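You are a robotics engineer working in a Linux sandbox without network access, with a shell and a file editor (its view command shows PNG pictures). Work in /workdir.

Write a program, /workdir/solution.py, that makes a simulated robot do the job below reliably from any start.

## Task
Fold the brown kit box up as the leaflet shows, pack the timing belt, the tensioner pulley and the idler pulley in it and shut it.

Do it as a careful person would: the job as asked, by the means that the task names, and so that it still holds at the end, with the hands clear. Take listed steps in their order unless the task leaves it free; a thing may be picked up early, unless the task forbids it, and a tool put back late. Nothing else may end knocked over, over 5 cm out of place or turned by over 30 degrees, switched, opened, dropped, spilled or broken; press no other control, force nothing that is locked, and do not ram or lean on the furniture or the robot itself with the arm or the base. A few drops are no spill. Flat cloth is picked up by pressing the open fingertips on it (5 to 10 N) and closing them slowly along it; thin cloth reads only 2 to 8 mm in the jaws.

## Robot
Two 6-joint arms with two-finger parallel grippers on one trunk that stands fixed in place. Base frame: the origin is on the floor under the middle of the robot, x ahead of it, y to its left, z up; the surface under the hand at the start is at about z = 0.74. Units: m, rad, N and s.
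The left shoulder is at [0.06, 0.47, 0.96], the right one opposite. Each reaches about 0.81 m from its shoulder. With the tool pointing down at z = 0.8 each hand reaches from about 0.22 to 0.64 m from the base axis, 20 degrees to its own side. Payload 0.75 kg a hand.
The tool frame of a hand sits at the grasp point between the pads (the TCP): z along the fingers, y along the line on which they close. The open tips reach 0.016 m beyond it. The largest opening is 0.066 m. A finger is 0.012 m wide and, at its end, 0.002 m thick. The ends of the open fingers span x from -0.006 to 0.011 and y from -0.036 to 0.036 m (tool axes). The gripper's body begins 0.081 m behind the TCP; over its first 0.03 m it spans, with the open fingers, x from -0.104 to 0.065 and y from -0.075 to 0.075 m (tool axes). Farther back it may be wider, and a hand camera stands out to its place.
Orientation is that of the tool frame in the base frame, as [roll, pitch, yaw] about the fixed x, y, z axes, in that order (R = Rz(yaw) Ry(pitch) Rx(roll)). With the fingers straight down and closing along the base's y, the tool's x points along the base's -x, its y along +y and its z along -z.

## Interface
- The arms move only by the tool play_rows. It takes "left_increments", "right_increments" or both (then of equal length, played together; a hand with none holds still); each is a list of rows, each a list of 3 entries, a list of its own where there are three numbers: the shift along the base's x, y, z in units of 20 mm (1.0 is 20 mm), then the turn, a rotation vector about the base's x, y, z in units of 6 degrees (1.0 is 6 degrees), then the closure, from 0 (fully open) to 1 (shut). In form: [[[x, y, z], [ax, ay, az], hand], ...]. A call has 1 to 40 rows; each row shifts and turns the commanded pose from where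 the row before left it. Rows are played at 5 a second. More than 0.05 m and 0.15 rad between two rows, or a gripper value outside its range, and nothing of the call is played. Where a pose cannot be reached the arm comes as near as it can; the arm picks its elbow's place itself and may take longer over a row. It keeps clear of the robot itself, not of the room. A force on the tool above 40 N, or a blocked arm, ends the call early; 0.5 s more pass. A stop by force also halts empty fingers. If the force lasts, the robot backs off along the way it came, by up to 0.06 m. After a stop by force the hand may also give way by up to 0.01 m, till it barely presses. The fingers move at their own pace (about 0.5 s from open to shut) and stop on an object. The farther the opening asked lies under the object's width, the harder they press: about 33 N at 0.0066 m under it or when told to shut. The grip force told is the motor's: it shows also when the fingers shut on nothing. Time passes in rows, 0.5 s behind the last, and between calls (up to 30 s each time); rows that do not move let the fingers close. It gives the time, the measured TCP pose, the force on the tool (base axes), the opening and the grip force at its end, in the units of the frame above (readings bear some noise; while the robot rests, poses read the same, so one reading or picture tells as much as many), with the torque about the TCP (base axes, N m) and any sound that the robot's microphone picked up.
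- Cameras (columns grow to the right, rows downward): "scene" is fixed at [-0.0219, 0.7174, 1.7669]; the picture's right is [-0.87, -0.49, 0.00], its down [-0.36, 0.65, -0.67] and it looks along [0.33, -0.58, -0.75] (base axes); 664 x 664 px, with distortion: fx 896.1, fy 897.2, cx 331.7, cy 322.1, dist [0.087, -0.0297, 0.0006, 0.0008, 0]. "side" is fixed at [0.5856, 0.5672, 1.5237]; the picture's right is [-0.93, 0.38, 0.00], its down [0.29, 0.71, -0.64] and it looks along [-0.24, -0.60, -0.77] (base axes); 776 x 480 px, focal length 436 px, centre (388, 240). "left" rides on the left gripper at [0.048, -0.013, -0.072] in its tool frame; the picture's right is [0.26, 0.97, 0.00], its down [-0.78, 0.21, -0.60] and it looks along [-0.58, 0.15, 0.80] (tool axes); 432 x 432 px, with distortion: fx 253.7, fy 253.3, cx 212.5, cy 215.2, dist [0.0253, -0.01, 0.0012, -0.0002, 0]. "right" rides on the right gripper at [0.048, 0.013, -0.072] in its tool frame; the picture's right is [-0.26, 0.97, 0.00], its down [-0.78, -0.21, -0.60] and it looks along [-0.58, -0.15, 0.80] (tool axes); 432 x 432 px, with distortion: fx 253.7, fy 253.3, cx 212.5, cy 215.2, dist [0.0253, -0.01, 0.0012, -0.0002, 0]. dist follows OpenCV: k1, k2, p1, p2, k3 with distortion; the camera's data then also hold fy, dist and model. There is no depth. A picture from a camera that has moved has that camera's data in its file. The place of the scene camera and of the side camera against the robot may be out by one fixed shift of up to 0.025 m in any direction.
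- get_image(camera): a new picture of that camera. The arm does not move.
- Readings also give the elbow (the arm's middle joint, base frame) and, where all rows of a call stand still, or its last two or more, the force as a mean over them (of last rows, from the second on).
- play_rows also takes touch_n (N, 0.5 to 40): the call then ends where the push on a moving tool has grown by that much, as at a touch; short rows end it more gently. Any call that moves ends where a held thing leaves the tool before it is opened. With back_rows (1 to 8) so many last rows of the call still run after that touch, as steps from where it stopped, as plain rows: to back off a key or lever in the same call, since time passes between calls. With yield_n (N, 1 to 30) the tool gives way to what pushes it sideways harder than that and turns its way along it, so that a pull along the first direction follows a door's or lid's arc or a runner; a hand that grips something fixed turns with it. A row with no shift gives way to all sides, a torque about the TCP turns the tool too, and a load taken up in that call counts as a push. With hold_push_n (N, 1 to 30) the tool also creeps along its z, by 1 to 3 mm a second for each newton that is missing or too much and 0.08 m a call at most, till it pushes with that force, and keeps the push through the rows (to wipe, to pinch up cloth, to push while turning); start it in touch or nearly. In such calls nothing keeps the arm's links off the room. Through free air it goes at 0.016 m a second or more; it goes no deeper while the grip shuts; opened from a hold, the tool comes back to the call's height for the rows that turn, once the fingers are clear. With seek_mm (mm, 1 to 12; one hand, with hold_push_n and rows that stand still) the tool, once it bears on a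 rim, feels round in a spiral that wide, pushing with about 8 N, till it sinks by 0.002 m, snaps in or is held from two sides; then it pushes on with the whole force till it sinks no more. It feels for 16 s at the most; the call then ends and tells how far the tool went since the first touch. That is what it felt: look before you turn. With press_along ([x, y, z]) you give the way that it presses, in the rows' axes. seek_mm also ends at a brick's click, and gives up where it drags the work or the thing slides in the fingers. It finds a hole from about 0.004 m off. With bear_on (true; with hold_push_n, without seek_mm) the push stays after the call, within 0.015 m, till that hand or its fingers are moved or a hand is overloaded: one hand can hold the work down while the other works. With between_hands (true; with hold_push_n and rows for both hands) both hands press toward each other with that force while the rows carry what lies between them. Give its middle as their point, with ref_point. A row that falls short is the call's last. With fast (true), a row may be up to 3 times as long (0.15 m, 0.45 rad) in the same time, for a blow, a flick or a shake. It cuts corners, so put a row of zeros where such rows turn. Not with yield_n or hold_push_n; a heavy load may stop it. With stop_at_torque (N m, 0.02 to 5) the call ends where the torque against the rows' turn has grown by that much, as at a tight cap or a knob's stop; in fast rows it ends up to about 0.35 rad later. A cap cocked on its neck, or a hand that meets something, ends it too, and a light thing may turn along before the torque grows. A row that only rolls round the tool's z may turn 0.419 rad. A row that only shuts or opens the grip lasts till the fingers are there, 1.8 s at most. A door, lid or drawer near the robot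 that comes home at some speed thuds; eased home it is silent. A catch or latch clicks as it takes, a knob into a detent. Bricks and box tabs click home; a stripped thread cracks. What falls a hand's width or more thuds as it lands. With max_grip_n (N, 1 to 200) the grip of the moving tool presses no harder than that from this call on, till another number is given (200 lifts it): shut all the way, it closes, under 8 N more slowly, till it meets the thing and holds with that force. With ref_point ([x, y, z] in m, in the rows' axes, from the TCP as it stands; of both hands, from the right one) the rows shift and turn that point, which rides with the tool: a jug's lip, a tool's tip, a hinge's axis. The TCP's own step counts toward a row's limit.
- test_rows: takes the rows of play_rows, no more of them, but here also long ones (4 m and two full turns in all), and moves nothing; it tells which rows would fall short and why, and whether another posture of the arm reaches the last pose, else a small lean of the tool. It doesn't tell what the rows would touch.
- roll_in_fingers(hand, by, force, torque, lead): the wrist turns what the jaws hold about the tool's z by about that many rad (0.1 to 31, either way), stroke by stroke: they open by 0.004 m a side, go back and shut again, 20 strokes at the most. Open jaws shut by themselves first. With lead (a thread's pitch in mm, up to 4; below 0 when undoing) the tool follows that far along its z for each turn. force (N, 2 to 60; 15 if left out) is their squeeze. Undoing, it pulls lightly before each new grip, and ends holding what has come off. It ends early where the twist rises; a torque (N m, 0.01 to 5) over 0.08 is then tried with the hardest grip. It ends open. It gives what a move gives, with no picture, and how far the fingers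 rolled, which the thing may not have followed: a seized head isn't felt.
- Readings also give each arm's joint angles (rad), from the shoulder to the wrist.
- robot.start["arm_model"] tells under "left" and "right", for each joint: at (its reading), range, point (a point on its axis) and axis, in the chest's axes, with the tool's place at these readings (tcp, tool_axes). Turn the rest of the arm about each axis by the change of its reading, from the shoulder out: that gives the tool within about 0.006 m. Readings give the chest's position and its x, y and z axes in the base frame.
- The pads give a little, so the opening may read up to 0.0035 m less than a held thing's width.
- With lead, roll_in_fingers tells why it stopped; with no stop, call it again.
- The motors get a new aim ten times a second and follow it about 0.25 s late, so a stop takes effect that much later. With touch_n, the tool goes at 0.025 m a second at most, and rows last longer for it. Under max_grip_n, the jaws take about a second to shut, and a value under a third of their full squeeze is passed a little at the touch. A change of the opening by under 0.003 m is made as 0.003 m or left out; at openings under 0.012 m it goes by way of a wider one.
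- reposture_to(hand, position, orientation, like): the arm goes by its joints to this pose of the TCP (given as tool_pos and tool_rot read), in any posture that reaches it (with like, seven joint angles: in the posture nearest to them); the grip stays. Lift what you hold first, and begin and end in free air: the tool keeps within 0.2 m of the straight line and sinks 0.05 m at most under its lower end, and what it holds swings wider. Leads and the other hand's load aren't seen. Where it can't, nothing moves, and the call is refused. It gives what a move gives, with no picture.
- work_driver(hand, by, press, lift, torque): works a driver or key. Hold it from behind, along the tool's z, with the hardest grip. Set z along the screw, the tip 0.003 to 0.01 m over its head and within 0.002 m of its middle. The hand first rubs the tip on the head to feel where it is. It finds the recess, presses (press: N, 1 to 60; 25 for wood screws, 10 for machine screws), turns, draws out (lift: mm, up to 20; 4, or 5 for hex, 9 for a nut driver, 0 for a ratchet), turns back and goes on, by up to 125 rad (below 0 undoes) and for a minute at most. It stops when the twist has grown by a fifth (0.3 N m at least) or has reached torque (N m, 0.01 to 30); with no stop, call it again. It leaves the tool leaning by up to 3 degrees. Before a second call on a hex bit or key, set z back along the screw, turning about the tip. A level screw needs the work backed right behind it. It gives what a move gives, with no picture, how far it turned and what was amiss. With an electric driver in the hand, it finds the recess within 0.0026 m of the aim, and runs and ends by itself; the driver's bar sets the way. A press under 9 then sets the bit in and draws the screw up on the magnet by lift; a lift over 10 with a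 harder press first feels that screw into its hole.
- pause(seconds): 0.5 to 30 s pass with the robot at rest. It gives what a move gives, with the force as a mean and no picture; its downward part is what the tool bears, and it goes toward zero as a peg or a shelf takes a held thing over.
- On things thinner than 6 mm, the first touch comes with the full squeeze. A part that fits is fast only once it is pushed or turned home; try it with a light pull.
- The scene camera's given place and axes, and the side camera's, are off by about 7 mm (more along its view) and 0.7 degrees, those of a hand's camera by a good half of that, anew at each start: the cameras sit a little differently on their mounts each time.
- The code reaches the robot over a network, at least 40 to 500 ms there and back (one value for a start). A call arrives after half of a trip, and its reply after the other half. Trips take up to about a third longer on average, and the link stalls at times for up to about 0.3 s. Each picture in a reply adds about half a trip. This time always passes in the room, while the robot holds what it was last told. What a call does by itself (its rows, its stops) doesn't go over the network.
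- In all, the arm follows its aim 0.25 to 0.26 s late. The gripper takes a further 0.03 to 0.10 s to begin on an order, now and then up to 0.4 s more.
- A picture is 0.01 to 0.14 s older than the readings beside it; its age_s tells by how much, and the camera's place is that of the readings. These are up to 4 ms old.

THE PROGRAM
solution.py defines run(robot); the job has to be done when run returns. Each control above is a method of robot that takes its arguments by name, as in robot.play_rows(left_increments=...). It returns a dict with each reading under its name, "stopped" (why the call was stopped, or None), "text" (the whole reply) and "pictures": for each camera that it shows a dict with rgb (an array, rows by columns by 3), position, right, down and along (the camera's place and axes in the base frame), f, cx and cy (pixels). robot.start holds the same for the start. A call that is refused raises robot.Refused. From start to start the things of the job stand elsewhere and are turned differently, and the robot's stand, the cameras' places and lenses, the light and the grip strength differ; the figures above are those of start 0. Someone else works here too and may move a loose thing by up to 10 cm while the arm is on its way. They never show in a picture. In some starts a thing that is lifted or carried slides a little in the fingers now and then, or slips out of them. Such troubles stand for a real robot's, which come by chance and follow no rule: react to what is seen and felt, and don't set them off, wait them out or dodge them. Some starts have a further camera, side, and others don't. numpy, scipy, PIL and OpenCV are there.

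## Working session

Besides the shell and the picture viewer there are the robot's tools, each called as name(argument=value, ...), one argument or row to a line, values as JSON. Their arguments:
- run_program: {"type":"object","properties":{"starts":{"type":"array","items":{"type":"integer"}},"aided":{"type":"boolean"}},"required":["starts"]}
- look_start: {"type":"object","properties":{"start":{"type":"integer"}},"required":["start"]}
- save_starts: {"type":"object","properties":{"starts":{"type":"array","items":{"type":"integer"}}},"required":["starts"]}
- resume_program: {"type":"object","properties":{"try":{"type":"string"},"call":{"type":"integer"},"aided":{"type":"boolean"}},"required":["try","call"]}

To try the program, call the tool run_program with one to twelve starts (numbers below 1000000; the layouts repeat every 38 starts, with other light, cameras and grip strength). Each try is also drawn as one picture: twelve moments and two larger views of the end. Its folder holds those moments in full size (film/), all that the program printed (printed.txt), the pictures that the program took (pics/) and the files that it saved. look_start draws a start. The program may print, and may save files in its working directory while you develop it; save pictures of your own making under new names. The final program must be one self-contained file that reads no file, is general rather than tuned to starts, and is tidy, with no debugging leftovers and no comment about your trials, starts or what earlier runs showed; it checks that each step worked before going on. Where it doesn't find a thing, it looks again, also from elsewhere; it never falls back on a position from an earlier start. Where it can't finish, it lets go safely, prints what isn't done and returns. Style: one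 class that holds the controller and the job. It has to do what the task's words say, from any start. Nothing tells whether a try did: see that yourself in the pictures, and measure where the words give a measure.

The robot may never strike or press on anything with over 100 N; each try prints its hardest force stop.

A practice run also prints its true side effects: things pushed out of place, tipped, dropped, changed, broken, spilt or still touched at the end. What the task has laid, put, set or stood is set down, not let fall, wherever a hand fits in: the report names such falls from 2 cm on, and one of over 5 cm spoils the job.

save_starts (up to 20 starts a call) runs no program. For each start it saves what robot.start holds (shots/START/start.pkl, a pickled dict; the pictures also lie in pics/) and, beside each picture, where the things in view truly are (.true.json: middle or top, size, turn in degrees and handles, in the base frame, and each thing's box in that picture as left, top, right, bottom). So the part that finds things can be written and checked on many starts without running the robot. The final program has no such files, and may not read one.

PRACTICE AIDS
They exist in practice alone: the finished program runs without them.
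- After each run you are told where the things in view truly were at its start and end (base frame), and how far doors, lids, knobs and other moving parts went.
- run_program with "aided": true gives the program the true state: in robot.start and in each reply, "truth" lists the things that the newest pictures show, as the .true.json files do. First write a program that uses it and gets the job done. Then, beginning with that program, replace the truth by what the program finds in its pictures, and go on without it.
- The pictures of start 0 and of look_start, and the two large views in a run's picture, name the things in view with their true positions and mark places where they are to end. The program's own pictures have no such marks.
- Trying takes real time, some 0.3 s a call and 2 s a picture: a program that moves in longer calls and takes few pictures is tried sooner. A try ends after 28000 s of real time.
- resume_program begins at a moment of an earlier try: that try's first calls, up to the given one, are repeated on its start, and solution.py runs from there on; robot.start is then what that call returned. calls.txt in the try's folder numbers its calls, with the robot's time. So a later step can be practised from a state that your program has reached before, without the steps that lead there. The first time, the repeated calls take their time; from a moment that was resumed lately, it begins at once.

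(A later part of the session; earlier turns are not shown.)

run_program(
  starts=[1],
  aided=true,
)

```text
start 1: the program ran to its end; ended at 115 s after 79 calls; force stops 0; side effects: kit box back is still touched; picture: runs/010_start1/film.png
truly, at the start (base frame, m): brown kit box middle [0.435, -0.091, 0.741], turned -3.0 degrees; timing belt middle [0.381, 0.353, 0.751], turned -1.0 degrees; brown kit box inside top [0.435, -0.089, 0.743], turned -3.0 degrees; tensioner pulley middle [0.606, -0.284, 0.751], turned -124.0 degrees; idler pulley middle [0.423, -0.333, 0.751], turned -152.0 degrees; brown kit box left front ear middle [0.308, -0.201, 0.741], turned to -0.0 degrees (shut 90.0, open 0.0); brown kit box wall top middle [0.427, -0.234, 0.741], turned to -0.0 degrees (shut 90.0, open 0.0); brown kit box front wall middle [0.428, -0.207, 0.741], turned to -0.0 degrees (shut 90.0, open 0.0); brown kit box inner wall middle [0.425, -0.261, 0.741], turned to 0.0 degrees (shut 90.0, open 0.0); brown kit box left side middle [0.315, -0.084, 0.741], turned to 0.0 degrees (shut 90.0, open 0.0); brown kit box left back ear middle [0.322, 0.031, 0.741], turned to 0.0 degrees (shut 90.0, open 0.0); brown kit box right front ear middle [0.549, -0.216, 0.741], turned to -0.0 degrees (shut 90.0, open 0.0); brown kit box left lid wing middle [0.339, 0.145, 0.741], turned to 0.0 degrees (shut 90.0, open 0.0); brown kit box right side middle [0.556, -0.098, 0.741], turned to 0.0 degrees (shut 90.0, open 0.0); brown kit box back wall middle [0.442, 0.024, 0.741], turned to -0.0 degrees (shut 90.0, open 0.0); brown kit box lid middle [0.449, 0.135, 0.741], turned to 0.0 degrees (shut 90.0, open 0.0)
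truly, at the end (base frame, m): brown kit box middle [0.435, -0.09, 0.741], turned -3.0 degrees; timing belt middle [0.381, 0.353, 0.751], turned -1.0 degrees; brown kit box inside top [0.435, -0.089, 0.743], turned -3.0 degrees; tensioner pulley middle [0.606, -0.284, 0.751], turned -124.0 degrees; idler pulley middle [0.423, -0.333, 0.751], turned -152.0 degrees; brown kit box back wall middle [0.441, 0.025, 0.741], turned to -0.0 degrees (shut 90.0, open 0.0); brown kit box left side middle [0.315, -0.084, 0.742], turned to 0.0 degrees (shut 90.0, open 0.0); brown kit box left front ear middle [0.308, -0.201, 0.742], turned to -0.0 degrees (shut 90.0, open 0.0); brown kit box lid middle [0.448, 0.136, 0.741], turned to 0.0 degrees (shut 90.0, open 0.0); brown kit box right back ear middle [0.562, 0.018, 0.742], turned to 0.0 degrees (shut 90.0, open 0.0); brown kit box left back ear middle [0.321, 0.031, 0.742], turned to 0.0 degrees (shut 90.0, open 0.0); brown kit box front wall middle [0.429, -0.206, 0.742], turned to -0.0 degrees (shut 90.0, open 0.0); brown kit box right lid wing middle [0.558, 0.133, 0.742], turned to 0.0 degrees (shut 90.0, open 0.0); brown kit box left lid wing middle [0.337, 0.145, 0.742], turned to 0.0 degrees (shut 90.0, open 0.0); brown kit box wall top middle [0.427, -0.233, 0.741], turned to 0.0 degrees (shut 90.0, open 0.0); brown kit box right side middle [0.556, -0.097, 0.742], turned to 0.0 degrees (shut 90.0, open 0.0)
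truly, parts that move: brown kit box left front ear turns from 90 (shut) to 0 (open) degrees: -0 at the start, -0 to -0 on the way, -0 at the end; brown kit box wall top turns from 90 (shut) to 0 (open) degrees: -0 at the start, -0 to -0 on the way, 0 at the end; brown kit box front wall turns from 90 (shut) to 0 (open) degrees: -0 at the start, -0 to -0 on the way, -0 at the end; brown kit box inner wall turns from 90 (shut) to 0 (open) degrees: 0 at the start, 0 to 0 on the way, 0 at the end; brown kit box left side turns from 90 (shut) to 0 (open) degrees: 0 at the start, 0 to 0 on the way, 0 at the end; brown kit box left back ear turns from 90 (shut) to 0 (open) degrees: 0 at the start, 0 to 0 on the way, 0 at the end; brown kit box right front ear turns from 90 (shut) to 0 (open) degrees: -0 at the start, -0 to -0 on the way, -0 at the end; brown kit box left lid wing turns from 90 (shut) to 0 (open) degrees: 0 at the start, 0 to 0 on the way, 0 at the end
right True [0.7 0.4 1.6 0.1 1.1 0.7] 56
right True [0.6 0.5 1.7 0.5 0.8 1.6] 50
right True [0.6 0.4 1.7 0.4 1.1 1.1] 62
right True [ 0.8  0.5  1.7 -0.3  0.6  0.2] 65
right True [ 0.7  0.4  1.6  0.2  0.8 -1.2] 95
right True [ 0.8  0.4  1.7 -0.1  0.8 -2.2] 31
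left True [-0.7  0.4  1.5 -0.1  1.2 -0.7] 60
left True [-0.7  0.5  1.6 -0.5  0.8 -1.6] 58
left True [-0.7  0.5  1.6 -0.4  1.1 -1.1] 76
left True [-0.8  0.5  1.6  0.3  0.7 -0.2] 60
left True [-0.8  0.5  1.5 -0.2  0.8  1.1] 78
left True [-0.9  0.5  1.6  0.1  0.8  2.2] 33
calibrated 0.3565571084053026
L: tip [  0.6 114.2   7.9] F [-0.1  0.7 -0.5] box [4. 3. 1.] 1 t0 | 
L: tip [  0.8 113.6   5.2] F [-5.2  5.7  2.3] box [4. 3. 1.] 1 t0 | 
4: tip [  0.6 113.4   3.1] F [-2.7  3.3  3. ] box [4. 3. 1.] 1 t0 | 
8: tip [  0.6 113.5   2.9] F [ 0.4 -0.8  6.2] box [4. 3. 1.] 1 t0 | 
12: tip [  0.1 113.8   2.7] F [ 0.2 -0.6  9.5] box [4. 3. 1.] 1 t0 | 
R: tip [-152.   -50.2    7.7] F [ 0.3  1.3 -2.4] box [3. 4. 1.] 1 t0 | 0 -0 0
4: tip [-150.8  -49.8    4.3] F [-1.8 -2.5  0.1] box [3. 4. 1.] 1 t0 | 0 -0 0
2: tip [-152.6  -50.5    0.8] F [ 0.5  2.4 -1.8] box [3. 4. 1.] 1 t0 | 0 -0 0
1: tip [-151.5  -51.8   -0.1] F [ 1.4  1.8 -0.6] box [3. 4. 1.] 1 t0 | 0 -0 0
-147: tip [-149.7  -50.8    1. ] F [-2.6 -4.   1.3] box [3. 4. 1.] 1 t0 | 0 -0 0
-144: tip [-146.1  -51.     0.7] F [-2.6 -4.3  2.3] box [3. 4. 1.] 1 t0 | 0 -0 0
-141: tip [-144.   -51.2    0.6] F [-2.8 -3.6  0.6] box [3. 4. 1.] 1 t0 | 0 -0 0
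-138: tip [-143.8  -50.5    0.6] F [-4.4 -4.6  1.1] box [3. 4. 1.] 1 t0 | 0 -0 0
-135: tip [-143.5  -49.5    0.7] F [-6.2 -4.   1.5] box [4. 4. 1.] 1 t0 | 0 -0 0
(-135, 5): tip [-136.4  -50.7    6.5] F [ 0.5  1.3 -2.4] box [4. 4. 1.] 1 t0 | 0 -0 0
(-135, 10): tip [-134.8  -49.8   11.7] F [-0.3  0.9 -3.9] box [4. 4. 1.] 1 t0 | 0 -0 0
(-133, 16): tip [-134.9  -50.9   16.6] F [-0.4 -0.2 -3.3] box [4. 4. 1.] 1 t0 | 0 -0 0
(-125, 22): tip [-126.8  -51.1   21.9] F [-0.5  1.  -4. ] box [4. 4. 1.] 1 t0 | 0 -0 0
(-115, 28): tip [-117.1  -52.4   28.2] F [-1.1 -0.3 -3.4] box [4. 4. 1.] 1 t0 | 0 -0 0
(-105, 30): tip [-107.3  -51.2   30.2] F [-3.2 -3.1  1.4] box [4. 4. 1.] 1 t0 | 0 -0 0
(-96, 30): tip [-98.2 -51.3  31.3] F [-3.1 -3.5  1.5] box [4. 4. 1.] 1 t0 | 0 -0 0
(-110, 30): tip [-111.   -51.9   31.4] F [ 3.6  4.3 -2.8] box [4. 4. 1.] 1 t0 | 0 -0 0
(-130, 25): tip [-131.7  -51.3   25.6] F [ 3.3  4.2 -2.7] box [4. 4. 1.] 1 t0 | 0 -0 0
(-150, 25): tip [-150.8  -51.7   26.3] F [ 3.2  3.9 -2.6] box [4. 4. 1.] 1 t0 | 0 -0 0
```

```bash
cd /workdir && ls && ls src exp runs | head -80 && cat mk.py && cat src/00_head.py
```

```text
exp
mk.py
mk.sh
pics
runs
shots
solution.py
src
start0
tools
v
exp:
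e1.py
e2.py
e3.py
e4.py
e5.py
e6.py
kin.py
lib.py

runs:
003_start1
004_start1
005_start13
005_start4
006_start13
006_start4
007_start4
008_start4
009_start4
010_start1

src:
00_head.py
10_arm.py
20_cam.py
90_dev.py
#!/usr/bin/env python3
"""mk.py exp.py [run tag]: builds solution.py; with run+tag embeds that state and prints the call to resume at"""
import sys,glob,pickle,zlib,base64
src=''.join(open(f).read() for f in sorted(glob.glob('/workdir/src/[0-8]*.py')))
if sys.argv[1]=='final':
    src+=open('/workdir/src/99_run.py').read()
else:
    src+=open('/workdir/src/90_dev.py').read()+open(sys.argv[1]).read()
    if len(sys.argv)>2:
        t,st=pickle.load(open(f'/workdir/runs/{sys.argv[2]}/state_{sys.argv[3]}.pkl','rb'))
        src+='\nSTATE=%r\n'%base64.b64encode(zlib.compress(pickle.dumps(st)))
        L=[l.split() for l in open(f'/workdir/runs/{sys.argv[2]}/calls.txt')]
        print('resume',sys.argv[2],[l for l in L if l[3]=='pause' and abs(float(l[1])-t)<0.15])
open('/workdir/solution.py','w').write(src); compile(src,'solution.py','exec')
"""Folds the kit box up, packs the belt and the two pulleys in it and shuts it."""
import cv2
import numpy as np
from scipy.optimize import least_squares
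from scipy.spatial.transform import Rotation

HANDS = ("left", "right")
BENCH = 0.74
UP = np.array([0.0, 0.0, 1.0])
MM = 0.001

# The arms: shoulder, links, and how far each joint trails its command.
SHOULDER = {"left": np.array([0.06, 0.47, 0.96]), "right": np.array([0.06, -0.47, 0.96])}
UPPER_ARM, CRANK, FOREARM, HAND = 0.3059, 0.1974, 0.300, 0.1997
JOINT_LAG = np.array([4.3, 6.7, 7.3, 2.7, 2.5, 4.3]) * 1e-3
JOINT_STIFFNESS = np.array([250.0, 265.0, 227.0, 40.0, 40.0, 20.0])
OPENING = 0.066
TIP = np.array([0.0025, 0.0, 0.016])

# The blank, in mm.  Box frame: u across, v from the front wall to the lid, w up.
CARD = 3.0
OUTLINE = [(0, -193.4), (90.8, -193.4), (93.8, -146.3), (93.8, -139.6), (99, -139.6), (99, -148.9),
           (132.6, -148.9), (143, -128), (143, -88.2), (144.7, -88.2), (144.7, 88.2), (143, 88.2),
           (143, 124.6), (132.8, 144.9), (94, 144.9), (105, 151), (118, 165), (132, 189), (132, 291.2),
           (92, 306.8), (92, 312.6), (87.5, 312.6), (75.8, 352.8), (0, 352.8)]
RIM = [((0, -193.4), (32, -193.4)), ((91, -191), (93.3, -151)), ((102, -148.9), (130, -148.9)),
       ((134.5, -145), (142, -130)), ((142.9, -125), (142.9, -92)), ((144.7, -85), (144.7, 85)),
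       ((142.9, 92), (142.9, 121)), ((142, 126.5), (134.5, 141.5)), ((130, 144.9), (103, 144.9)),
       ((132, 192), (132, 289)), ((130, 292), (96, 305.3)), ((86.5, 316), (76.5, 350.5)),
       ((72, 352.8), (0, 352.8))]


def unit(v):
    v = np.asarray(v, float)
    return v / np.linalg.norm(v)


def turn(rotvec):
    return cv2.Rodrigues(np.asarray(rotvec, float))[0]


def rotvec(R):
    return Rotation.from_matrix(R).as_rotvec()


def rot_z(a):
    c, s = np.cos(a), np.sin(a)
    return np.array([[c, -s, 0], [s, c, 0], [0, 0, 1.0]])


def rot_y(a):
    c, s = np.cos(a), np.sin(a)
    return np.array([[c, 0, s], [0, 1.0, 0], [-s, 0, c]])


def tool_axes(fingers, closing):
    """The tool's orientation, from the way that its fingers point and the line on which they close."""
    z = unit(fingers)
    y = unit(np.asarray(closing, float) - z * (z @ closing))
    return np.column_stack([np.cross(y, z), y, z])


class Trouble(Exception):
    """A step didn't work."""


class KitBoxJob:
    def __init__(self, robot):
        self.robot = robot
        self.reading = dict(robot.start)
        self.command = {}
        self.aim = {}
        self.side = {h: np.zeros(6) for h in HANDS}
        self.trim = {h: np.zeros(6) for h in HANDS}
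        self.closure = {h: 0.0 for h in HANDS}
        self.fixed = [c for c in ("scene", "side") if c in robot.start["pictures"]]
        self.errors = {c: np.zeros(15 if c in HANDS else 6) for c in (*HANDS, *self.fixed)}
        self.box = None
        self.sightings = []
```

```bash
cd /workdir && cat src/10_arm.py
```

```text
    # ---------------------------------------------------------------- kinematics

    @staticmethod
    def forward(hand, q):
        upper = rot_z(q[0]) @ rot_y(q[1] + CRANK)
        fore = rot_z(q[0]) @ rot_y(q[1] + q[2])
        R = fore @ rot_z(q[3]) @ rot_y(q[4]) @ rot_z(q[5])
        return SHOULDER[hand] + upper[:, 2] * UPPER_ARM + fore[:, 2] * FOREARM + R[:, 2] * HAND, R

    @staticmethod
    def inverse(hand, p, R):
        """The joint angles for a pose; the arm points at a wrist place that it cannot reach."""
        w = p - R[:, 2] * HAND - SHOULDER[hand]
        bend = np.arccos(np.clip((w @ w - UPPER_ARM ** 2 - FOREARM ** 2) / (2 * UPPER_ARM * FOREARM), -1, 1))
        waist = np.arctan2(w[1], w[0])
        lean = (np.arctan2(np.hypot(w[0], w[1]), w[2])
                - np.arctan2(FOREARM * np.sin(bend), UPPER_ARM + FOREARM * np.cos(bend)))
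        M = (rot_z(waist) @ rot_y(lean + bend)).T @ R
        return np.array([waist, lean - CRANK, bend + CRANK, np.arctan2(M[1, 2], M[0, 2]),
                         np.arccos(np.clip(M[2, 2], -1, 1)), np.arctan2(M[2, 1], -M[2, 0])])

    def jacobian(self, hand, q):
        p = self.forward(hand, q)[0]
        return np.column_stack([(self.forward(hand, q + d)[0] - p) / 1e-5 for d in np.eye(6) * 1e-5])

    def read_pose(self, hand):
        return (np.array(self.reading[hand + "_tool_pos"]),
                Rotation.from_euler("xyz", self.reading[hand + "_tool_rot"]).as_matrix())

    def joints(self, hand):
        return self.inverse(hand, *self.read_pose(hand))

    def corrected(self, hand, q, errors=None):
        """Where the tool truly is when its joints read q."""
        e = self.errors[hand] if errors is None else errors
        p, R = self.forward(hand, q + e[6:12])
        return p + e[12:15], R

    def pose(self, hand):
        return self.corrected(hand, self.joints(hand))

    def joints_for(self, hand, p, R):
        e = self.errors[hand]
        return self.inverse(hand, p - e[12:15], R) - e[6:12]

    # -------------------------------------------------------------------- motion

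    def note(self, reply):
        self.reading.update(reply)
        return reply

    def wake(self):
        """Brings both arms to their resting poses, from where their commands are known exactly."""
        for hand in HANDS:
            p, R = self.rest_pose(hand)
            self.note(self.robot.reposture_to(hand=hand, position=p.tolist(),
                                              orientation=Rotation.from_matrix(R).as_euler("xyz").tolist()))
            self.command[hand] = (p, R)
            self.aim[hand] = self.joints(hand)

    @staticmethod
    def rest_pose(hand):
        return SHOULDER[hand] * [0, 1, 0] + [0.33, 0, 0.98], tool_axes(-UP, [0, 1, 0])

    def lead(self, hand, q):
        """What a joint's command needs beyond q against the arm's weight and its friction."""
        reach = np.sin(q[1] + CRANK)
        sag = np.array([0, 0.0245 * reach + 0.003, 0.015 * np.sin(q[1] + q[2]), 0, 0, 0])
        return self.side[hand] * (JOINT_LAG + [0, 0.0085 * reach, 0, 0, 0, 0]) - sag + self.trim[hand]

    def commands_for(self, hand, poses, push):
        out = []
        for p, R in poses:
            q = self.joints_for(hand, p, R)
            self.side[hand] = np.clip(self.side[hand] + (q - self.aim[hand]) / 0.001, -1, 1)
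            self.aim[hand] = q
            strain = self.jacobian(hand, q).T @ push / JOINT_STIFFNESS if push is not None else 0
            out.append(self.forward(hand, q + self.lead(hand, q) + strain))
        return out

    def play(self, commands, **options):
        """Plays commanded poses, {hand: [(p, R), ...]}; says whether they ran to their end."""
        count = max(len(c) for c in commands.values())
        for first in range(0, count, 40):
            rows = {}
            for hand, poses in commands.items():
                rows[hand + "_increments"] = []
                for i in range(first, min(first + 40, count)):
                    (p0, R0), (p, R) = self.command[hand], poses[min(i, len(poses) - 1)]
                    rows[hand + "_increments"].append([((p - p0) / 0.02).tolist(),
                                                       (rotvec(R @ R0.T) / np.radians(6)).tolist(),
                                                       float(self.closure[hand])])
                    self.command[hand] = (p, R)
            reply = self.note(self.robot.play_rows(**rows, **options))
            if reply["stopped"] or "out of reach" in reply["text"]:
                print("stopped:", reply["stopped"])
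                for hand in commands:
                    self.command[hand] = self.read_pose(hand)
                    self.aim[hand] = self.joints(hand)
                return False
        return True

    def between(self, hand, poses, step):
        """The way from the hand's aim through these poses, cut into rows."""
        p0, R0 = self.corrected(hand, self.aim[hand])
        out = []
        for p, R in poses:
            w = rotvec(R @ R0.T)
            n = int(max(1, np.ceil(np.linalg.norm(p - p0) / step), np.ceil(np.linalg.norm(w) / 0.12)))
            out += [(p0 + (p - p0) * k / n, turn(w * k / n) @ R0) for k in range(1, n + 1)]
            p0, R0 = p, R
        return out

    def move(self, hand, *poses, step=0.025, push=None, **options):
        return self.play({hand: self.commands_for(hand, self.between(hand, poses, step), push)}, **options)

    def swing(self, hand, p, R):
        """The way to a pose by the joints, for long turns in free air."""
        start, goal = self.aim[hand], self.joints_for(hand, p, R)
        n = int(np.ceil(np.abs((goal - start) / [0.05, 0.05, 0.06, 0.07, 0.07, 0.09]).max())) + 1
        return [self.corrected(hand, start + (goal - start) * k / n) for k in range(1, n + 1)]

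    def move_both(self, step=0.025, **ways):
        return self.play({h: self.commands_for(h, self.between(h, way, step), None) for h, way in ways.items()})

    def settle(self, hand, within=0.001, tries=5):
        """In free air: takes out what is left between the hand and its aim."""
        goal, R = self.corrected(hand, self.aim[hand])
        for _ in range(tries):
            if np.linalg.norm(self.pose(hand)[0] - goal) < within:
                return True
            miss = self.aim[hand] - self.joints(hand)
            self.trim[hand] = np.clip(self.trim[hand] + miss, -0.02, 0.02)
            back = miss * self.side[hand] < -0.0012
            self.side[hand] = np.where(back, self.side[hand] + 0.8 * np.sign(miss), self.side[hand])
            self.move(hand, (goal, R))
        return np.linalg.norm(self.pose(hand)[0] - goal) < within

    def set_grip(self, hand, closure, **options):
        self.closure[hand] = closure
        self.play({hand: [self.command[hand]] * 2}, **options)
```

```bash
cd /workdir && cat src/20_cam.py && cat src/90_dev.py && cat exp/e6.py
```

```text
    # ------------------------------------------------------------------- cameras

    def look(self, name):
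        """A new picture; a hand's camera comes with the arm's joints and its place on the tool."""
        picture = dict(self.robot.get_image(camera=name)["pictures"][name], name=name)
        picture["axes"] = np.column_stack([picture["right"], picture["down"], picture["along"]])
        if name in HANDS:
            p, R = self.read_pose(name)
            picture.update(joints=self.joints(name), position=R.T @ (picture["position"] - p),
                           axes=R.T @ picture["axes"])
        return picture

    def viewpoint(self, picture, errors=None):
        name = picture["name"]
        e = self.errors[name] if errors is None else errors
        position, axes = picture["position"] + e[:3], turn(e[3:6]) @ picture["axes"]
        if name in HANDS:
            p, R = self.corrected(name, picture["joints"], e)
            return p + R @ position, R @ axes
        return position, axes

    def project(self, picture, points, view=None):
        """Pixels of points in the base frame; those behind the camera land far outside the picture."""
        position, axes = view or self.viewpoint(picture)
        d = (points - position) @ axes
        depth = np.maximum(d[..., 2], 1e-3)
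        x, y = np.clip(d[..., 0] / depth, -1.6, 1.6), np.clip(d[..., 1] / depth, -1.6, 1.6)
        if picture.get("dist") is not None:
            k1, k2, p1, p2, k3 = picture["dist"]
            r2 = np.minimum(x * x + y * y, 1.5)
            g = 1 + r2 * (k1 + r2 * (k2 + r2 * k3))
            x, y = (x * g + 2 * p1 * x * y + p2 * (r2 + 2 * x * x), y * g + p1 * (r2 + 2 * y * y) + 2 * p2 * x * y)
        return np.stack([picture["f"] * x + picture["cx"], picture.get("fy", picture["f"]) * y + picture["cy"]], -1)

    @staticmethod
    def sample(image, pixels, outside=np.nan):
        pixels = pixels.astype(np.float32)
        return cv2.remap(image, pixels[..., 0], pixels[..., 1], cv2.INTER_LINEAR,
                         borderMode=cv2.BORDER_CONSTANT, borderValue=(outside,) * 4)

    @staticmethod
    def colours(picture):
        """Per pixel: the brightness, and how brown it is, each blurred a little."""
        if "colours" not in picture:
            rgb = cv2.GaussianBlur(picture["rgb"].astype(np.float32), (0, 0), 0.7)
            picture["colours"] = rgb.max(2), rgb[..., 0] - 1.25 * rgb[..., 2], rgb
        return picture["colours"]

    def world(self, points, box=None):
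        """Points of the box frame (mm) in the base frame (m)."""
        x, y, yaw = self.box if box is None else box
        return np.asarray(points, float) * MM @ rot_z(yaw).T + [x, y, BENCH]

    def local(self, points):
        return (np.asarray(points) - [self.box[0], self.box[1], BENCH]) @ rot_z(self.box[2]) / MM

    def heading(self, direction):
        return rot_z(self.box[2]) @ np.asarray(direction, float)

    # ------------------------------------------------------------ the flat blank

    def card_evidence(self, picture):
        """Per pixel: +1 on card, -1 on the bench and the like, 0 where it is too dark to tell."""
        bright, _, rgb = self.colours(picture)
        r, g, b = (rgb + 2).transpose(2, 0, 1)
        warmth = np.log(r / b)
        lit = np.clip((bright - 45) / 25, 0, 1)
        greenness = np.log(g / b) / np.maximum(warmth, 0.05)
        card = np.clip((warmth - 0.42) / 0.08, -1, 1)
        return (np.where((card > 0) & ((greenness < 0.35) | (greenness > 0.8)), -1, card) * lit).astype(np.float32)

    def find_blank(self, pictures, near=None):
        """The pose (x, y, yaw) at which the blank's outline best covers the card in these pictures."""
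        cell, half = 0.004, 100
        centre, span = ((0.45, 0.0), (0.3, 0.45)) if near is None else (near[:2], (0.12, 0.12))
        xs, ys = (c + cell * np.arange(-int(s / cell) - half, int(s / cell) + half + 1) for c, s in zip(centre, span))
        plane = np.stack([*np.meshgrid(xs, ys), np.full((len(ys), len(xs)), BENCH + CARD * MM)], -1)
        evidence = sum(self.sample(self.card_evidence(p), self.project(p, plane), 0) for p in pictures)
        outline = np.array([(u, v, 0) for u, v in OUTLINE] + [(-u, v, 0) for u, v in OUTLINE[::-1]])

        def match(yaw):
            shape = np.zeros((2 * half + 1,) * 2, np.uint8)
            corners = self.world(outline, (0, 0, yaw))[:, :2] / cell + half
            cv2.fillPoly(shape, [np.round(corners * 16).astype(np.int32)], 1, shift=4)
            template = 2.0 * shape - cv2.dilate(shape, np.ones((11, 11), np.uint8))
            score = cv2.matchTemplate(evidence, template.astype(np.float32), cv2.TM_CCORR)
            row, column = np.unravel_index(score.argmax(), score.shape)
            return score[row, column] / shape.sum() / len(pictures), xs[column + half], ys[row + half], yaw

        coarse = np.arange(-180, 180, 4) if near is None else np.degrees(near[2]) + np.arange(-12, 13, 3)
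        best = max(match(yaw) for yaw in np.radians(coarse))
        best = max(match(best[3] + d) for d in np.radians([-2, -1, 0, 1, 2]))
        return np.array(best[1:]), best[0]

    @staticmethod
    def rim_points():
        """Points along the flat blank's rim, and the outward direction at each."""
        points, outward = [], []
        for a, b in np.array(RIM, float):
            along = unit(b - a)
            for t in np.linspace(0, 1, max(2, int(np.linalg.norm(b - a) / 6))):
                for s in (1, -1):
                    u, v = a + (b - a) * t
                    points.append((s * u, v, CARD))
                    outward.append((s * along[1], -along[0], 0))
        return np.array(points), np.array(outward)

    def trace_rim(self, picture, points, outward, box, radius):
        """Where the card ends near these rim points: (points, their pixels, the rim's normal there)."""
        bright, brown, _ = self.colours(picture)
        view = self.viewpoint(picture)
        facing = (self.world(outward, (0, 0, box[2])) - BENCH * UP) * (view[0] - self.world(points, box))
        points = points - np.outer(facing.sum(1) > 0, UP * CARD / 2)
        pixel, beyond, along = (self.project(picture, self.world(points + d, box), view)
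                                for d in (0, outward, np.cross(UP, outward)))
        normal = (along - pixel)[:, ::-1] * [1, -1]
        normal /= np.linalg.norm(normal, axis=1, keepdims=True) + 1e-9
        normal *= np.sign(((beyond - pixel) * normal).sum(1))[:, None]
        offsets = np.arange(-radius - 4, radius + 4.01, 0.5)
        line = pixel[:, None] + normal[:, None] * offsets[:, None]
        profile, light = self.sample(brown, line), self.sample(bright, line)
        drop = np.nan_to_num(profile[:, 6:-10] - profile[:, 10:-6])
        i, k = np.arange(len(points)), drop[:, 1:-1].argmax(1) + 1
        curve = np.minimum(drop[i, k - 1] - 2 * drop[i, k] + drop[i, k + 1], -1e-6)
        offset = offsets[k + 8] + 0.25 * (drop[i, k - 1] - drop[i, k + 1]) / curve
        seen = (drop[i, k] > 12) & (light[i, k + 16] > 0.33 * light[i, k]) & (profile[i, k + 16] < 0.4 * profile[i, k])
        return points[seen], (pixel + normal * offset[:, None])[seen], normal[seen]

    def rim_misses(self, picture, trace, box, errors):
        points, pixels, normal = trace
        return ((self.project(picture, self.world(points, box), self.viewpoint(picture, errors)) - pixels) * normal).sum(1)

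    # --------------------------------------------------------------- calibration

    @staticmethod
    def error_sizes(name):
        """How far a camera's mount, and for a hand also its joints and its shoulder, may be out."""
        if name in HANDS:
            return np.r_[[0.006] * 3, [0.01] * 3, [0.012] * 3, [0.03] * 3, [0.002] * 3]
        return np.r_[[0.02] * 3, [0.015] * 3]

    def sight_blank(self, name):
        """Takes a picture of the flat blank and traces its rim; says whether enough of it was seen."""
        picture = self.look(name)
        box, _ = self.find_blank([picture], self.box)
        known, sizes = self.errors[name], self.error_sizes(name)[:6] * (4 if name in HANDS else 1)
        rim = self.rim_points()
        x = np.r_[box, np.zeros(6)]
        for radius in (14, 9, 5, 3):
            self.errors[name] = np.r_[known[:6] + x[3:], known[6:]]
            trace = self.trace_rim(picture, *rim, x[:3], radius)
            self.errors[name] = known
            if len(trace[0]) < 25:
                return False
            fit = least_squares(lambda x: np.r_[self.rim_misses(picture, trace, x[:3], np.r_[known[:6] + x[3:], known[6:]]),
                                                x[3:] / sizes], x, loss="cauchy", f_scale=radius / 5, x_scale=0.01)
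            x = fit.x
        good = np.abs(fit.fun[:-6]) < 1.0
        if good.sum() < 25 or good.mean() < 0.7:
            return False
        self.sightings.append((picture, [part[good] for part in trace]))
        return True

    def calibrate(self):
        """Fits the blank's pose and the errors of all cameras and joints to all sightings together."""
        names = list(self.errors)
        cuts = np.cumsum([3] + [len(self.errors[n]) for n in names])
        sizes = np.concatenate([self.error_sizes(n) for n in names])

        def misses(x):
            errors = dict(zip(names, np.split(x, cuts)[1:]))
            return np.concatenate([self.rim_misses(p, trace, x[:3], errors[p["name"]]) * np.sqrt(25 / len(trace[0]))
                                   for p, trace in self.sightings] + [0.5 * x[3:] / sizes])

        x = np.concatenate([self.box] + [self.errors[n] for n in names])
        fit = least_squares(misses, x, loss="soft_l1", x_scale=0.01)
        self.box = fit.x[:3]
        self.errors = dict(zip(names, np.split(fit.x, cuts)[1:]))
        return np.sqrt(np.mean(fit.fun[:-len(sizes)] ** 2))

    def survey(self):
        """Finds the blank, then looks at it from both hands to learn where they truly are."""
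        self.box, score = self.find_blank([self.look(name) for name in self.fixed])
        for name in self.fixed:
            self.sight_blank(name)
        for hand, m in (("right", -1), ("left", 1)):
            middle = self.world((0, 60, 0))
            for place, lean, roll in (((-0.04, 0.16, 0.17), (0.0, -0.1), 0.0), ((-0.02, 0.12, 0.11), (0.0, -0.5), 1.3),
                                      ((-0.09, 0.14, 0.13), (-0.3, -0.3), 0.6), ((0.00, 0.13, 0.10), (0.4, -0.1), -0.9),
                                      ((-0.03, 0.10, 0.13), (0.1, -0.3), -1.8), ((-0.05, 0.12, 0.11), (0.2, -0.1), -3.1)):
                R = tool_axes((lean[0], m * lean[1], -1), (-np.sin(m * roll), np.cos(roll), 0))
                p = np.array([np.clip(middle[0], 0.38, 0.44), np.clip(middle[1], -0.04, 0.04), BENCH]) + np.multiply(place, (1, m, 1))
                self.move(hand, *self.swing(hand, p, R), (p, R), step=0.04)
                print(hand, self.sight_blank(hand), np.round(self.joints(hand), 1), len(self.sightings[-1][1][0]))
            self.move(hand, *self.swing(hand, *self.rest_pose(hand)), step=0.04)
        print("calibrated", self.calibrate())


import pickle, base64, zlib
np.set_printoptions(precision=1, suppress=True, linewidth=200)
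class Dev(KitBoxJob):
    def __init__(s, robot):
        s.truth = {}; s.npic = 0; s.piclog = []
        super().__init__(robot) if 'pictures' in robot.start and 'scene' in robot.start['pictures'] else None
        s.robot = robot; s.reading = dict(robot.start); s.note(robot.start)
    def note(s, r):
        for t in r.get('truth') or []: s.truth[t['name'].replace('brown kit box ', '')] = t
        ex=[l for l in (r.get('text') or '').split('\n') if l and not l.startswith(('t:','left_','right_','chest ','left joints allow','right joints allow','truth'))]
        if ex: print('   >>',' | '.join(ex)[:400])
        return super().note(r)
    def look(s, name):
        g = s.robot.get_image
        class Rb:
            def get_image(_, camera):
                r = g(camera=camera); s.note({'truth': r.get('truth')}); return r
        rb = s.robot; s.robot = Rb()
        try: p = super().look(name)
        finally: s.robot = rb
        s.piclog.append((dict(p), dict(s.truth), s.state()))
        return p
    def state(s):
        import copy
        return copy.deepcopy({k: v for k, v in s.__dict__.items() if k not in ('robot', 'sightings', 'piclog', 'reading', 'truth')})
    def mark(s, tag):
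        s.note(s.robot.pause(seconds=0.5))
        pickle.dump((s.reading['t'], s.state()), open(f'state_{tag}.pkl', 'wb'))
    def restore(s):
        s.__dict__.update(pickle.loads(zlib.decompress(base64.b64decode(STATE)))); s.sightings = []
    def dump(s):
        pickle.dump(s.piclog, open('pics.pkl', 'wb'))
    def tip(s, h, f=0):
        p, R = s.pose(h); return p + R @ (TIP + [0, f * s.reading[h + '_finger_gap'] / 2, 0])
    def rep(s, tag, h=None, f=0, names=()):
        b = s.truth.get('brown kit box')
        o = f'{tag}:'
        if h: o += f" tip {s.local(s.tip(h, f))} F {np.array(s.reading[h + '_contact_force'])}"
        if b: o += f" box {np.round(s.local(b['centre']))} {b['yaw'] - np.degrees(s.box[2]):.0f} t{b['tilt']}"
        o += ' | ' + ' '.join(f"{s.truth[n]['now']:.0f}" if n in s.truth else '?' for n in names)
        print(o)
    def at(s, point, R, f=0, gap=OPENING):
        return s.world(point) - R @ (TIP + [0, f * gap / 2, 0]), R
def run(robot):
    s = Dev(robot)
    try: experiment(s)
    finally: s.dump()
def experiment(s):
    s.wake(); s.survey(); s.mark('cal'); s.look('scene')
    N=('left side','left front ear','left back ear')
    RL=tool_axes([0.15,-0.4,-1],s.heading([0,1,0]))
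    a=np.radians(15); RR=tool_axes(s.heading([np.sin(a),0,-np.cos(a)]),s.heading([-1,0,0]))
    s.closure['left']=1
    s.move_both(left=s.swing('left',*s.at((0,115,60),RL))+[s.at((0,115,8),RL)],right=s.swing('right',*s.at((-152,-50,60),RR,1))+[s.at((-152,-50,8),RR,1)])
    s.settle('left'); s.rep('L','left'); s.move('left',s.at((0,115,3),RL)); s.rep('L','left')
    for F in (4,8,12):
        s.move('left',s.at((0,115,3),RL),push=-UP*F); s.rep(F,'left')
    s.settle('right'); s.rep('R','right',1,N)
    for w in (4,2,1):
        s.move('right',s.at((-152,-50,w),RR,1)); s.settle('right',0.0007,2); s.rep(w,'right',1,N)
    s.look('right'); s.look('scene')
    for u in (-147,-144,-141,-138,-135):
        s.move('right',s.at((u,-50,1),RR,1)); s.rep(u,'right',1,N)
    s.look('right'); s.look('scene')
    for u,w in ((-135,5),(-135,10),(-133,16),(-125,22),(-115,28),(-105,30),(-96,30)):
        s.move('right',s.at((u,-50,w),RR,1)); s.rep((u,w),'right',1,N)
    s.look('right'); s.look('scene'); s.mark('up')
    for u,w in ((-110,30),(-130,25),(-150,25)):
        s.move('right',s.at((u,-50,w),RR,1)); s.rep((u,w),'right',1,N)
```

View /workdir/start0/pics/000_scene.png

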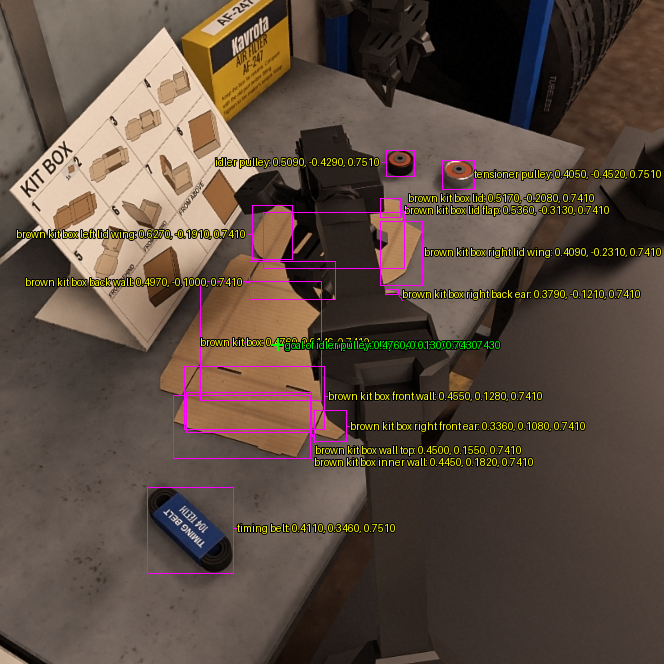

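View /workdir/runs/010_start1/film.png

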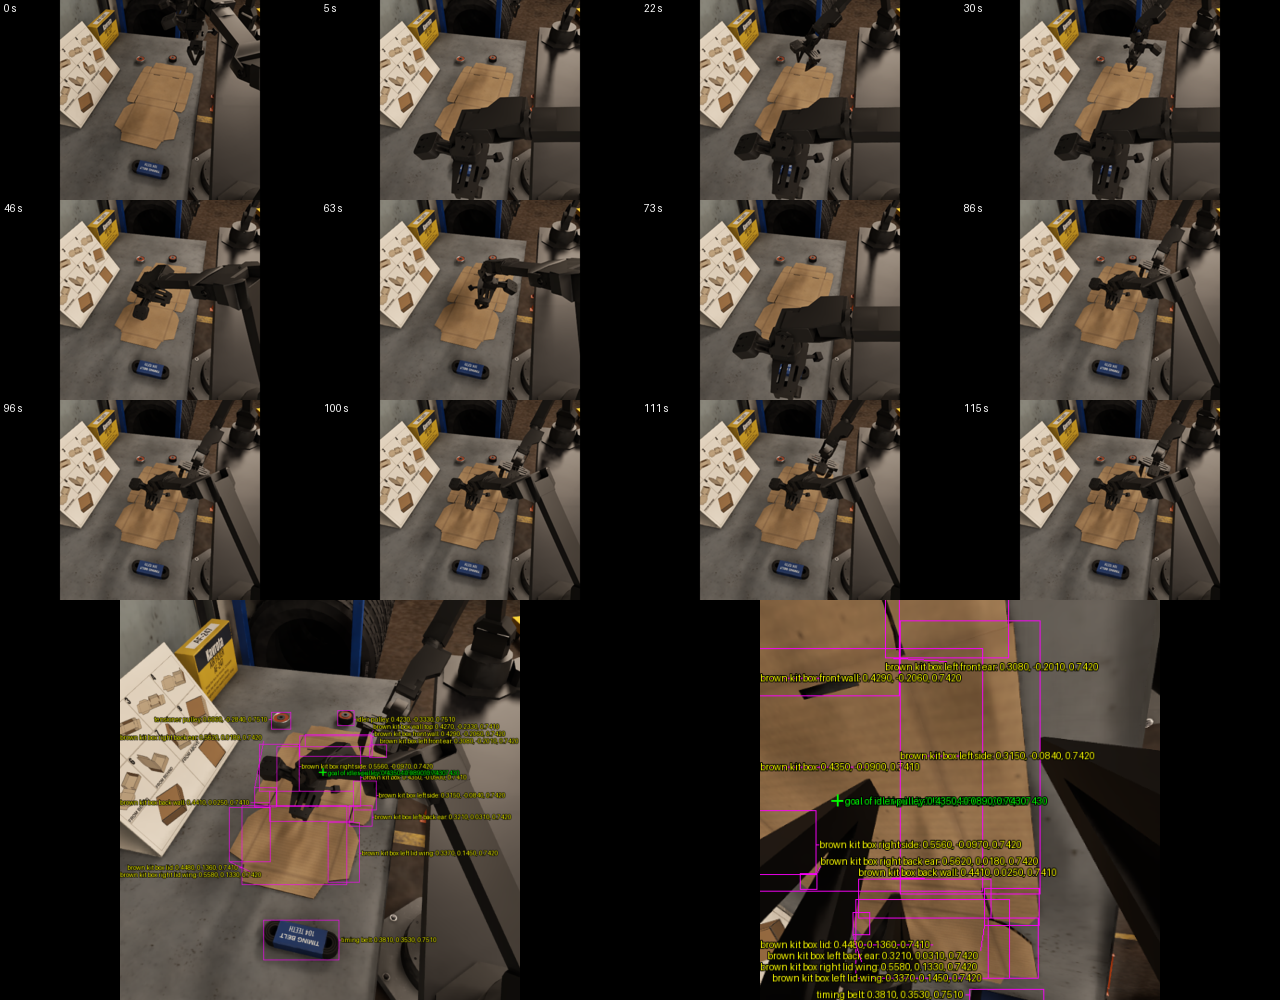

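```bash
cd /workdir && cat runs/010_start1/printed.txt | tail -40; ls runs/010_start1/pics; cat tools/mont.py; cat tools/common.py
```

```text
right True [0.7 0.4 1.6 0.1 1.1 0.7] 56
right True [0.6 0.5 1.7 0.5 0.8 1.6] 50
right True [0.6 0.4 1.7 0.4 1.1 1.1] 62
right True [ 0.8  0.5  1.7 -0.3  0.6  0.2] 65
right True [ 0.7  0.4  1.6  0.2  0.8 -1.2] 95
right True [ 0.8  0.4  1.7 -0.1  0.8 -2.2] 31
left True [-0.7  0.4  1.5 -0.1  1.2 -0.7] 60
left True [-0.7  0.5  1.6 -0.5  0.8 -1.6] 58
left True [-0.7  0.5  1.6 -0.4  1.1 -1.1] 76
left True [-0.8  0.5  1.6  0.3  0.7 -0.2] 60
left True [-0.8  0.5  1.5 -0.2  0.8  1.1] 78
left True [-0.9  0.5  1.6  0.1  0.8  2.2] 33
calibrated 0.3565571084053026
L: tip [  0.6 114.2   7.9] F [-0.1  0.7 -0.5] box [4. 3. 1.] 1 t0 | 
L: tip [  0.8 113.6   5.2] F [-5.2  5.7  2.3] box [4. 3. 1.] 1 t0 | 
4: tip [  0.6 113.4   3.1] F [-2.7  3.3  3. ] box [4. 3. 1.] 1 t0 | 
8: tip [  0.6 113.5   2.9] F [ 0.4 -0.8  6.2] box [4. 3. 1.] 1 t0 | 
12: tip [  0.1 113.8   2.7] F [ 0.2 -0.6  9.5] box [4. 3. 1.] 1 t0 | 
R: tip [-152.   -50.2    7.7] F [ 0.3  1.3 -2.4] box [3. 4. 1.] 1 t0 | 0 -0 0
4: tip [-150.8  -49.8    4.3] F [-1.8 -2.5  0.1] box [3. 4. 1.] 1 t0 | 0 -0 0
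2: tip [-152.6  -50.5    0.8] F [ 0.5  2.4 -1.8] box [3. 4. 1.] 1 t0 | 0 -0 0
1: tip [-151.5  -51.8   -0.1] F [ 1.4  1.8 -0.6] box [3. 4. 1.] 1 t0 | 0 -0 0
-147: tip [-149.7  -50.8    1. ] F [-2.6 -4.   1.3] box [3. 4. 1.] 1 t0 | 0 -0 0
-144: tip [-146.1  -51.     0.7] F [-2.6 -4.3  2.3] box [3. 4. 1.] 1 t0 | 0 -0 0
-141: tip [-144.   -51.2    0.6] F [-2.8 -3.6  0.6] box [3. 4. 1.] 1 t0 | 0 -0 0
-138: tip [-143.8  -50.5    0.6] F [-4.4 -4.6  1.1] box [3. 4. 1.] 1 t0 | 0 -0 0
-135: tip [-143.5  -49.5    0.7] F [-6.2 -4.   1.5] box [4. 4. 1.] 1 t0 | 0 -0 0
(-135, 5): tip [-136.4  -50.7    6.5] F [ 0.5  1.3 -2.4] box [4. 4. 1.] 1 t0 | 0 -0 0
(-135, 10): tip [-134.8  -49.8   11.7] F [-0.3  0.9 -3.9] box [4. 4. 1.] 1 t0 | 0 -0 0
(-133, 16): tip [-134.9  -50.9   16.6] F [-0.4 -0.2 -3.3] box [4. 4. 1.] 1 t0 | 0 -0 0
(-125, 22): tip [-126.8  -51.1   21.9] F [-0.5  1.  -4. ] box [4. 4. 1.] 1 t0 | 0 -0 0
(-115, 28): tip [-117.1  -52.4   28.2] F [-1.1 -0.3 -3.4] box [4. 4. 1.] 1 t0 | 0 -0 0
(-105, 30): tip [-107.3  -51.2   30.2] F [-3.2 -3.1  1.4] box [4. 4. 1.] 1 t0 | 0 -0 0
(-96, 30): tip [-98.2 -51.3  31.3] F [-3.1 -3.5  1.5] box [4. 4. 1.] 1 t0 | 0 -0 0
(-110, 30): tip [-111.   -51.9   31.4] F [ 3.6  4.3 -2.8] box [4. 4. 1.] 1 t0 | 0 -0 0
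(-130, 25): tip [-131.7  -51.3   25.6] F [ 3.3  4.2 -2.7] box [4. 4. 1.] 1 t0 | 0 -0 0
(-150, 25): tip [-150.8  -51.7   26.3] F [ 3.2  3.9 -2.6] box [4. 4. 1.] 1 t0 | 0 -0 0
000_left.json
000_left.png
000_right.json
000_right.png
000_scene.json
000_scene.png
000_side.json
000_side.png
003_scene.json
003_scene.png
004_side.json
004_side.png
005_scene.json
005_scene.png
006_side.json
006_side.png
008_right.json
008_right.png
011_right.json
011_right.png
013_right.json
013_right.png
016_right.json
016_right.png
018_right.json
018_right.png
021_right.json
021_right.png
025_left.json
025_left.png
028_left.json
028_left.png
030_left.json
030_left.png
033_left.json
033_left.png
035_left.json
035_left.png
038_left.json
038_left.png
042_scene.json
042_scene.png
070_right.json
070_right.png
071_scene.json
071_scene.png
077_right.json
077_right.png
078_scene.json
078_scene.png
087_right.json
087_right.png
088_scene.json
088_scene.png
import sys,cv2,numpy as np
def mont(files,out,cols,w=None):
    ims=[cv2.imread(f) if isinstance(f,str) else f for f in files]
    if w: ims=[cv2.resize(i,(w,int(i.shape[0]*w/i.shape[1])),interpolation=cv2.INTER_AREA if w<i.shape[1] else cv2.INTER_CUBIC) for i in ims]
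    H=max(i.shape[0] for i in ims);W=max(i.shape[1] for i in ims)
    rows=(len(ims)+cols-1)//cols
    M=np.zeros((rows*H,cols*W,3),np.uint8)
    for k,i in enumerate(ims):
        M[k//cols*H:k//cols*H+i.shape[0],k%cols*W:k%cols*W+i.shape[1]]=i
    cv2.imwrite(out,M)
if __name__=='__main__':
    mont(sys.argv[4:],sys.argv[1],int(sys.argv[2]),int(sys.argv[3]) or None)
import json,pickle,numpy as np,cv2
def truth(s):
    T={}
    for c in ['scene','side','left','right']:
        try:
            for t in json.load(open(f'/workdir/shots/{s}/pics/000_{c}.true.json'))['things']: T[t['name']]=t
        except Exception as e: pass
    return T
def start(s): return pickle.load(open(f'/workdir/shots/{s}/start.pkl','rb'))
def project(cam,P):
    P=np.asarray(P,float); d=P-np.asarray(cam['position'])
    z=d@np.asarray(cam['along']); x=d@np.asarray(cam['right'])/z; y=d@np.asarray(cam['down'])/z
    if cam.get('dist') is not None:
        k1,k2,p1,p2,k3=cam['dist']; r2=x*x+y*y; g=1+k1*r2+k2*r2*r2+k3*r2**3
        x,y=x*g+2*p1*x*y+p2*(r2+2*x*x), y*g+p1*(r2+2*y*y)+2*p2*x*y
    return np.stack([cam['f']*x+cam['cx'],cam.get('fy',cam['f'])*y+cam['cy']],-1)
```

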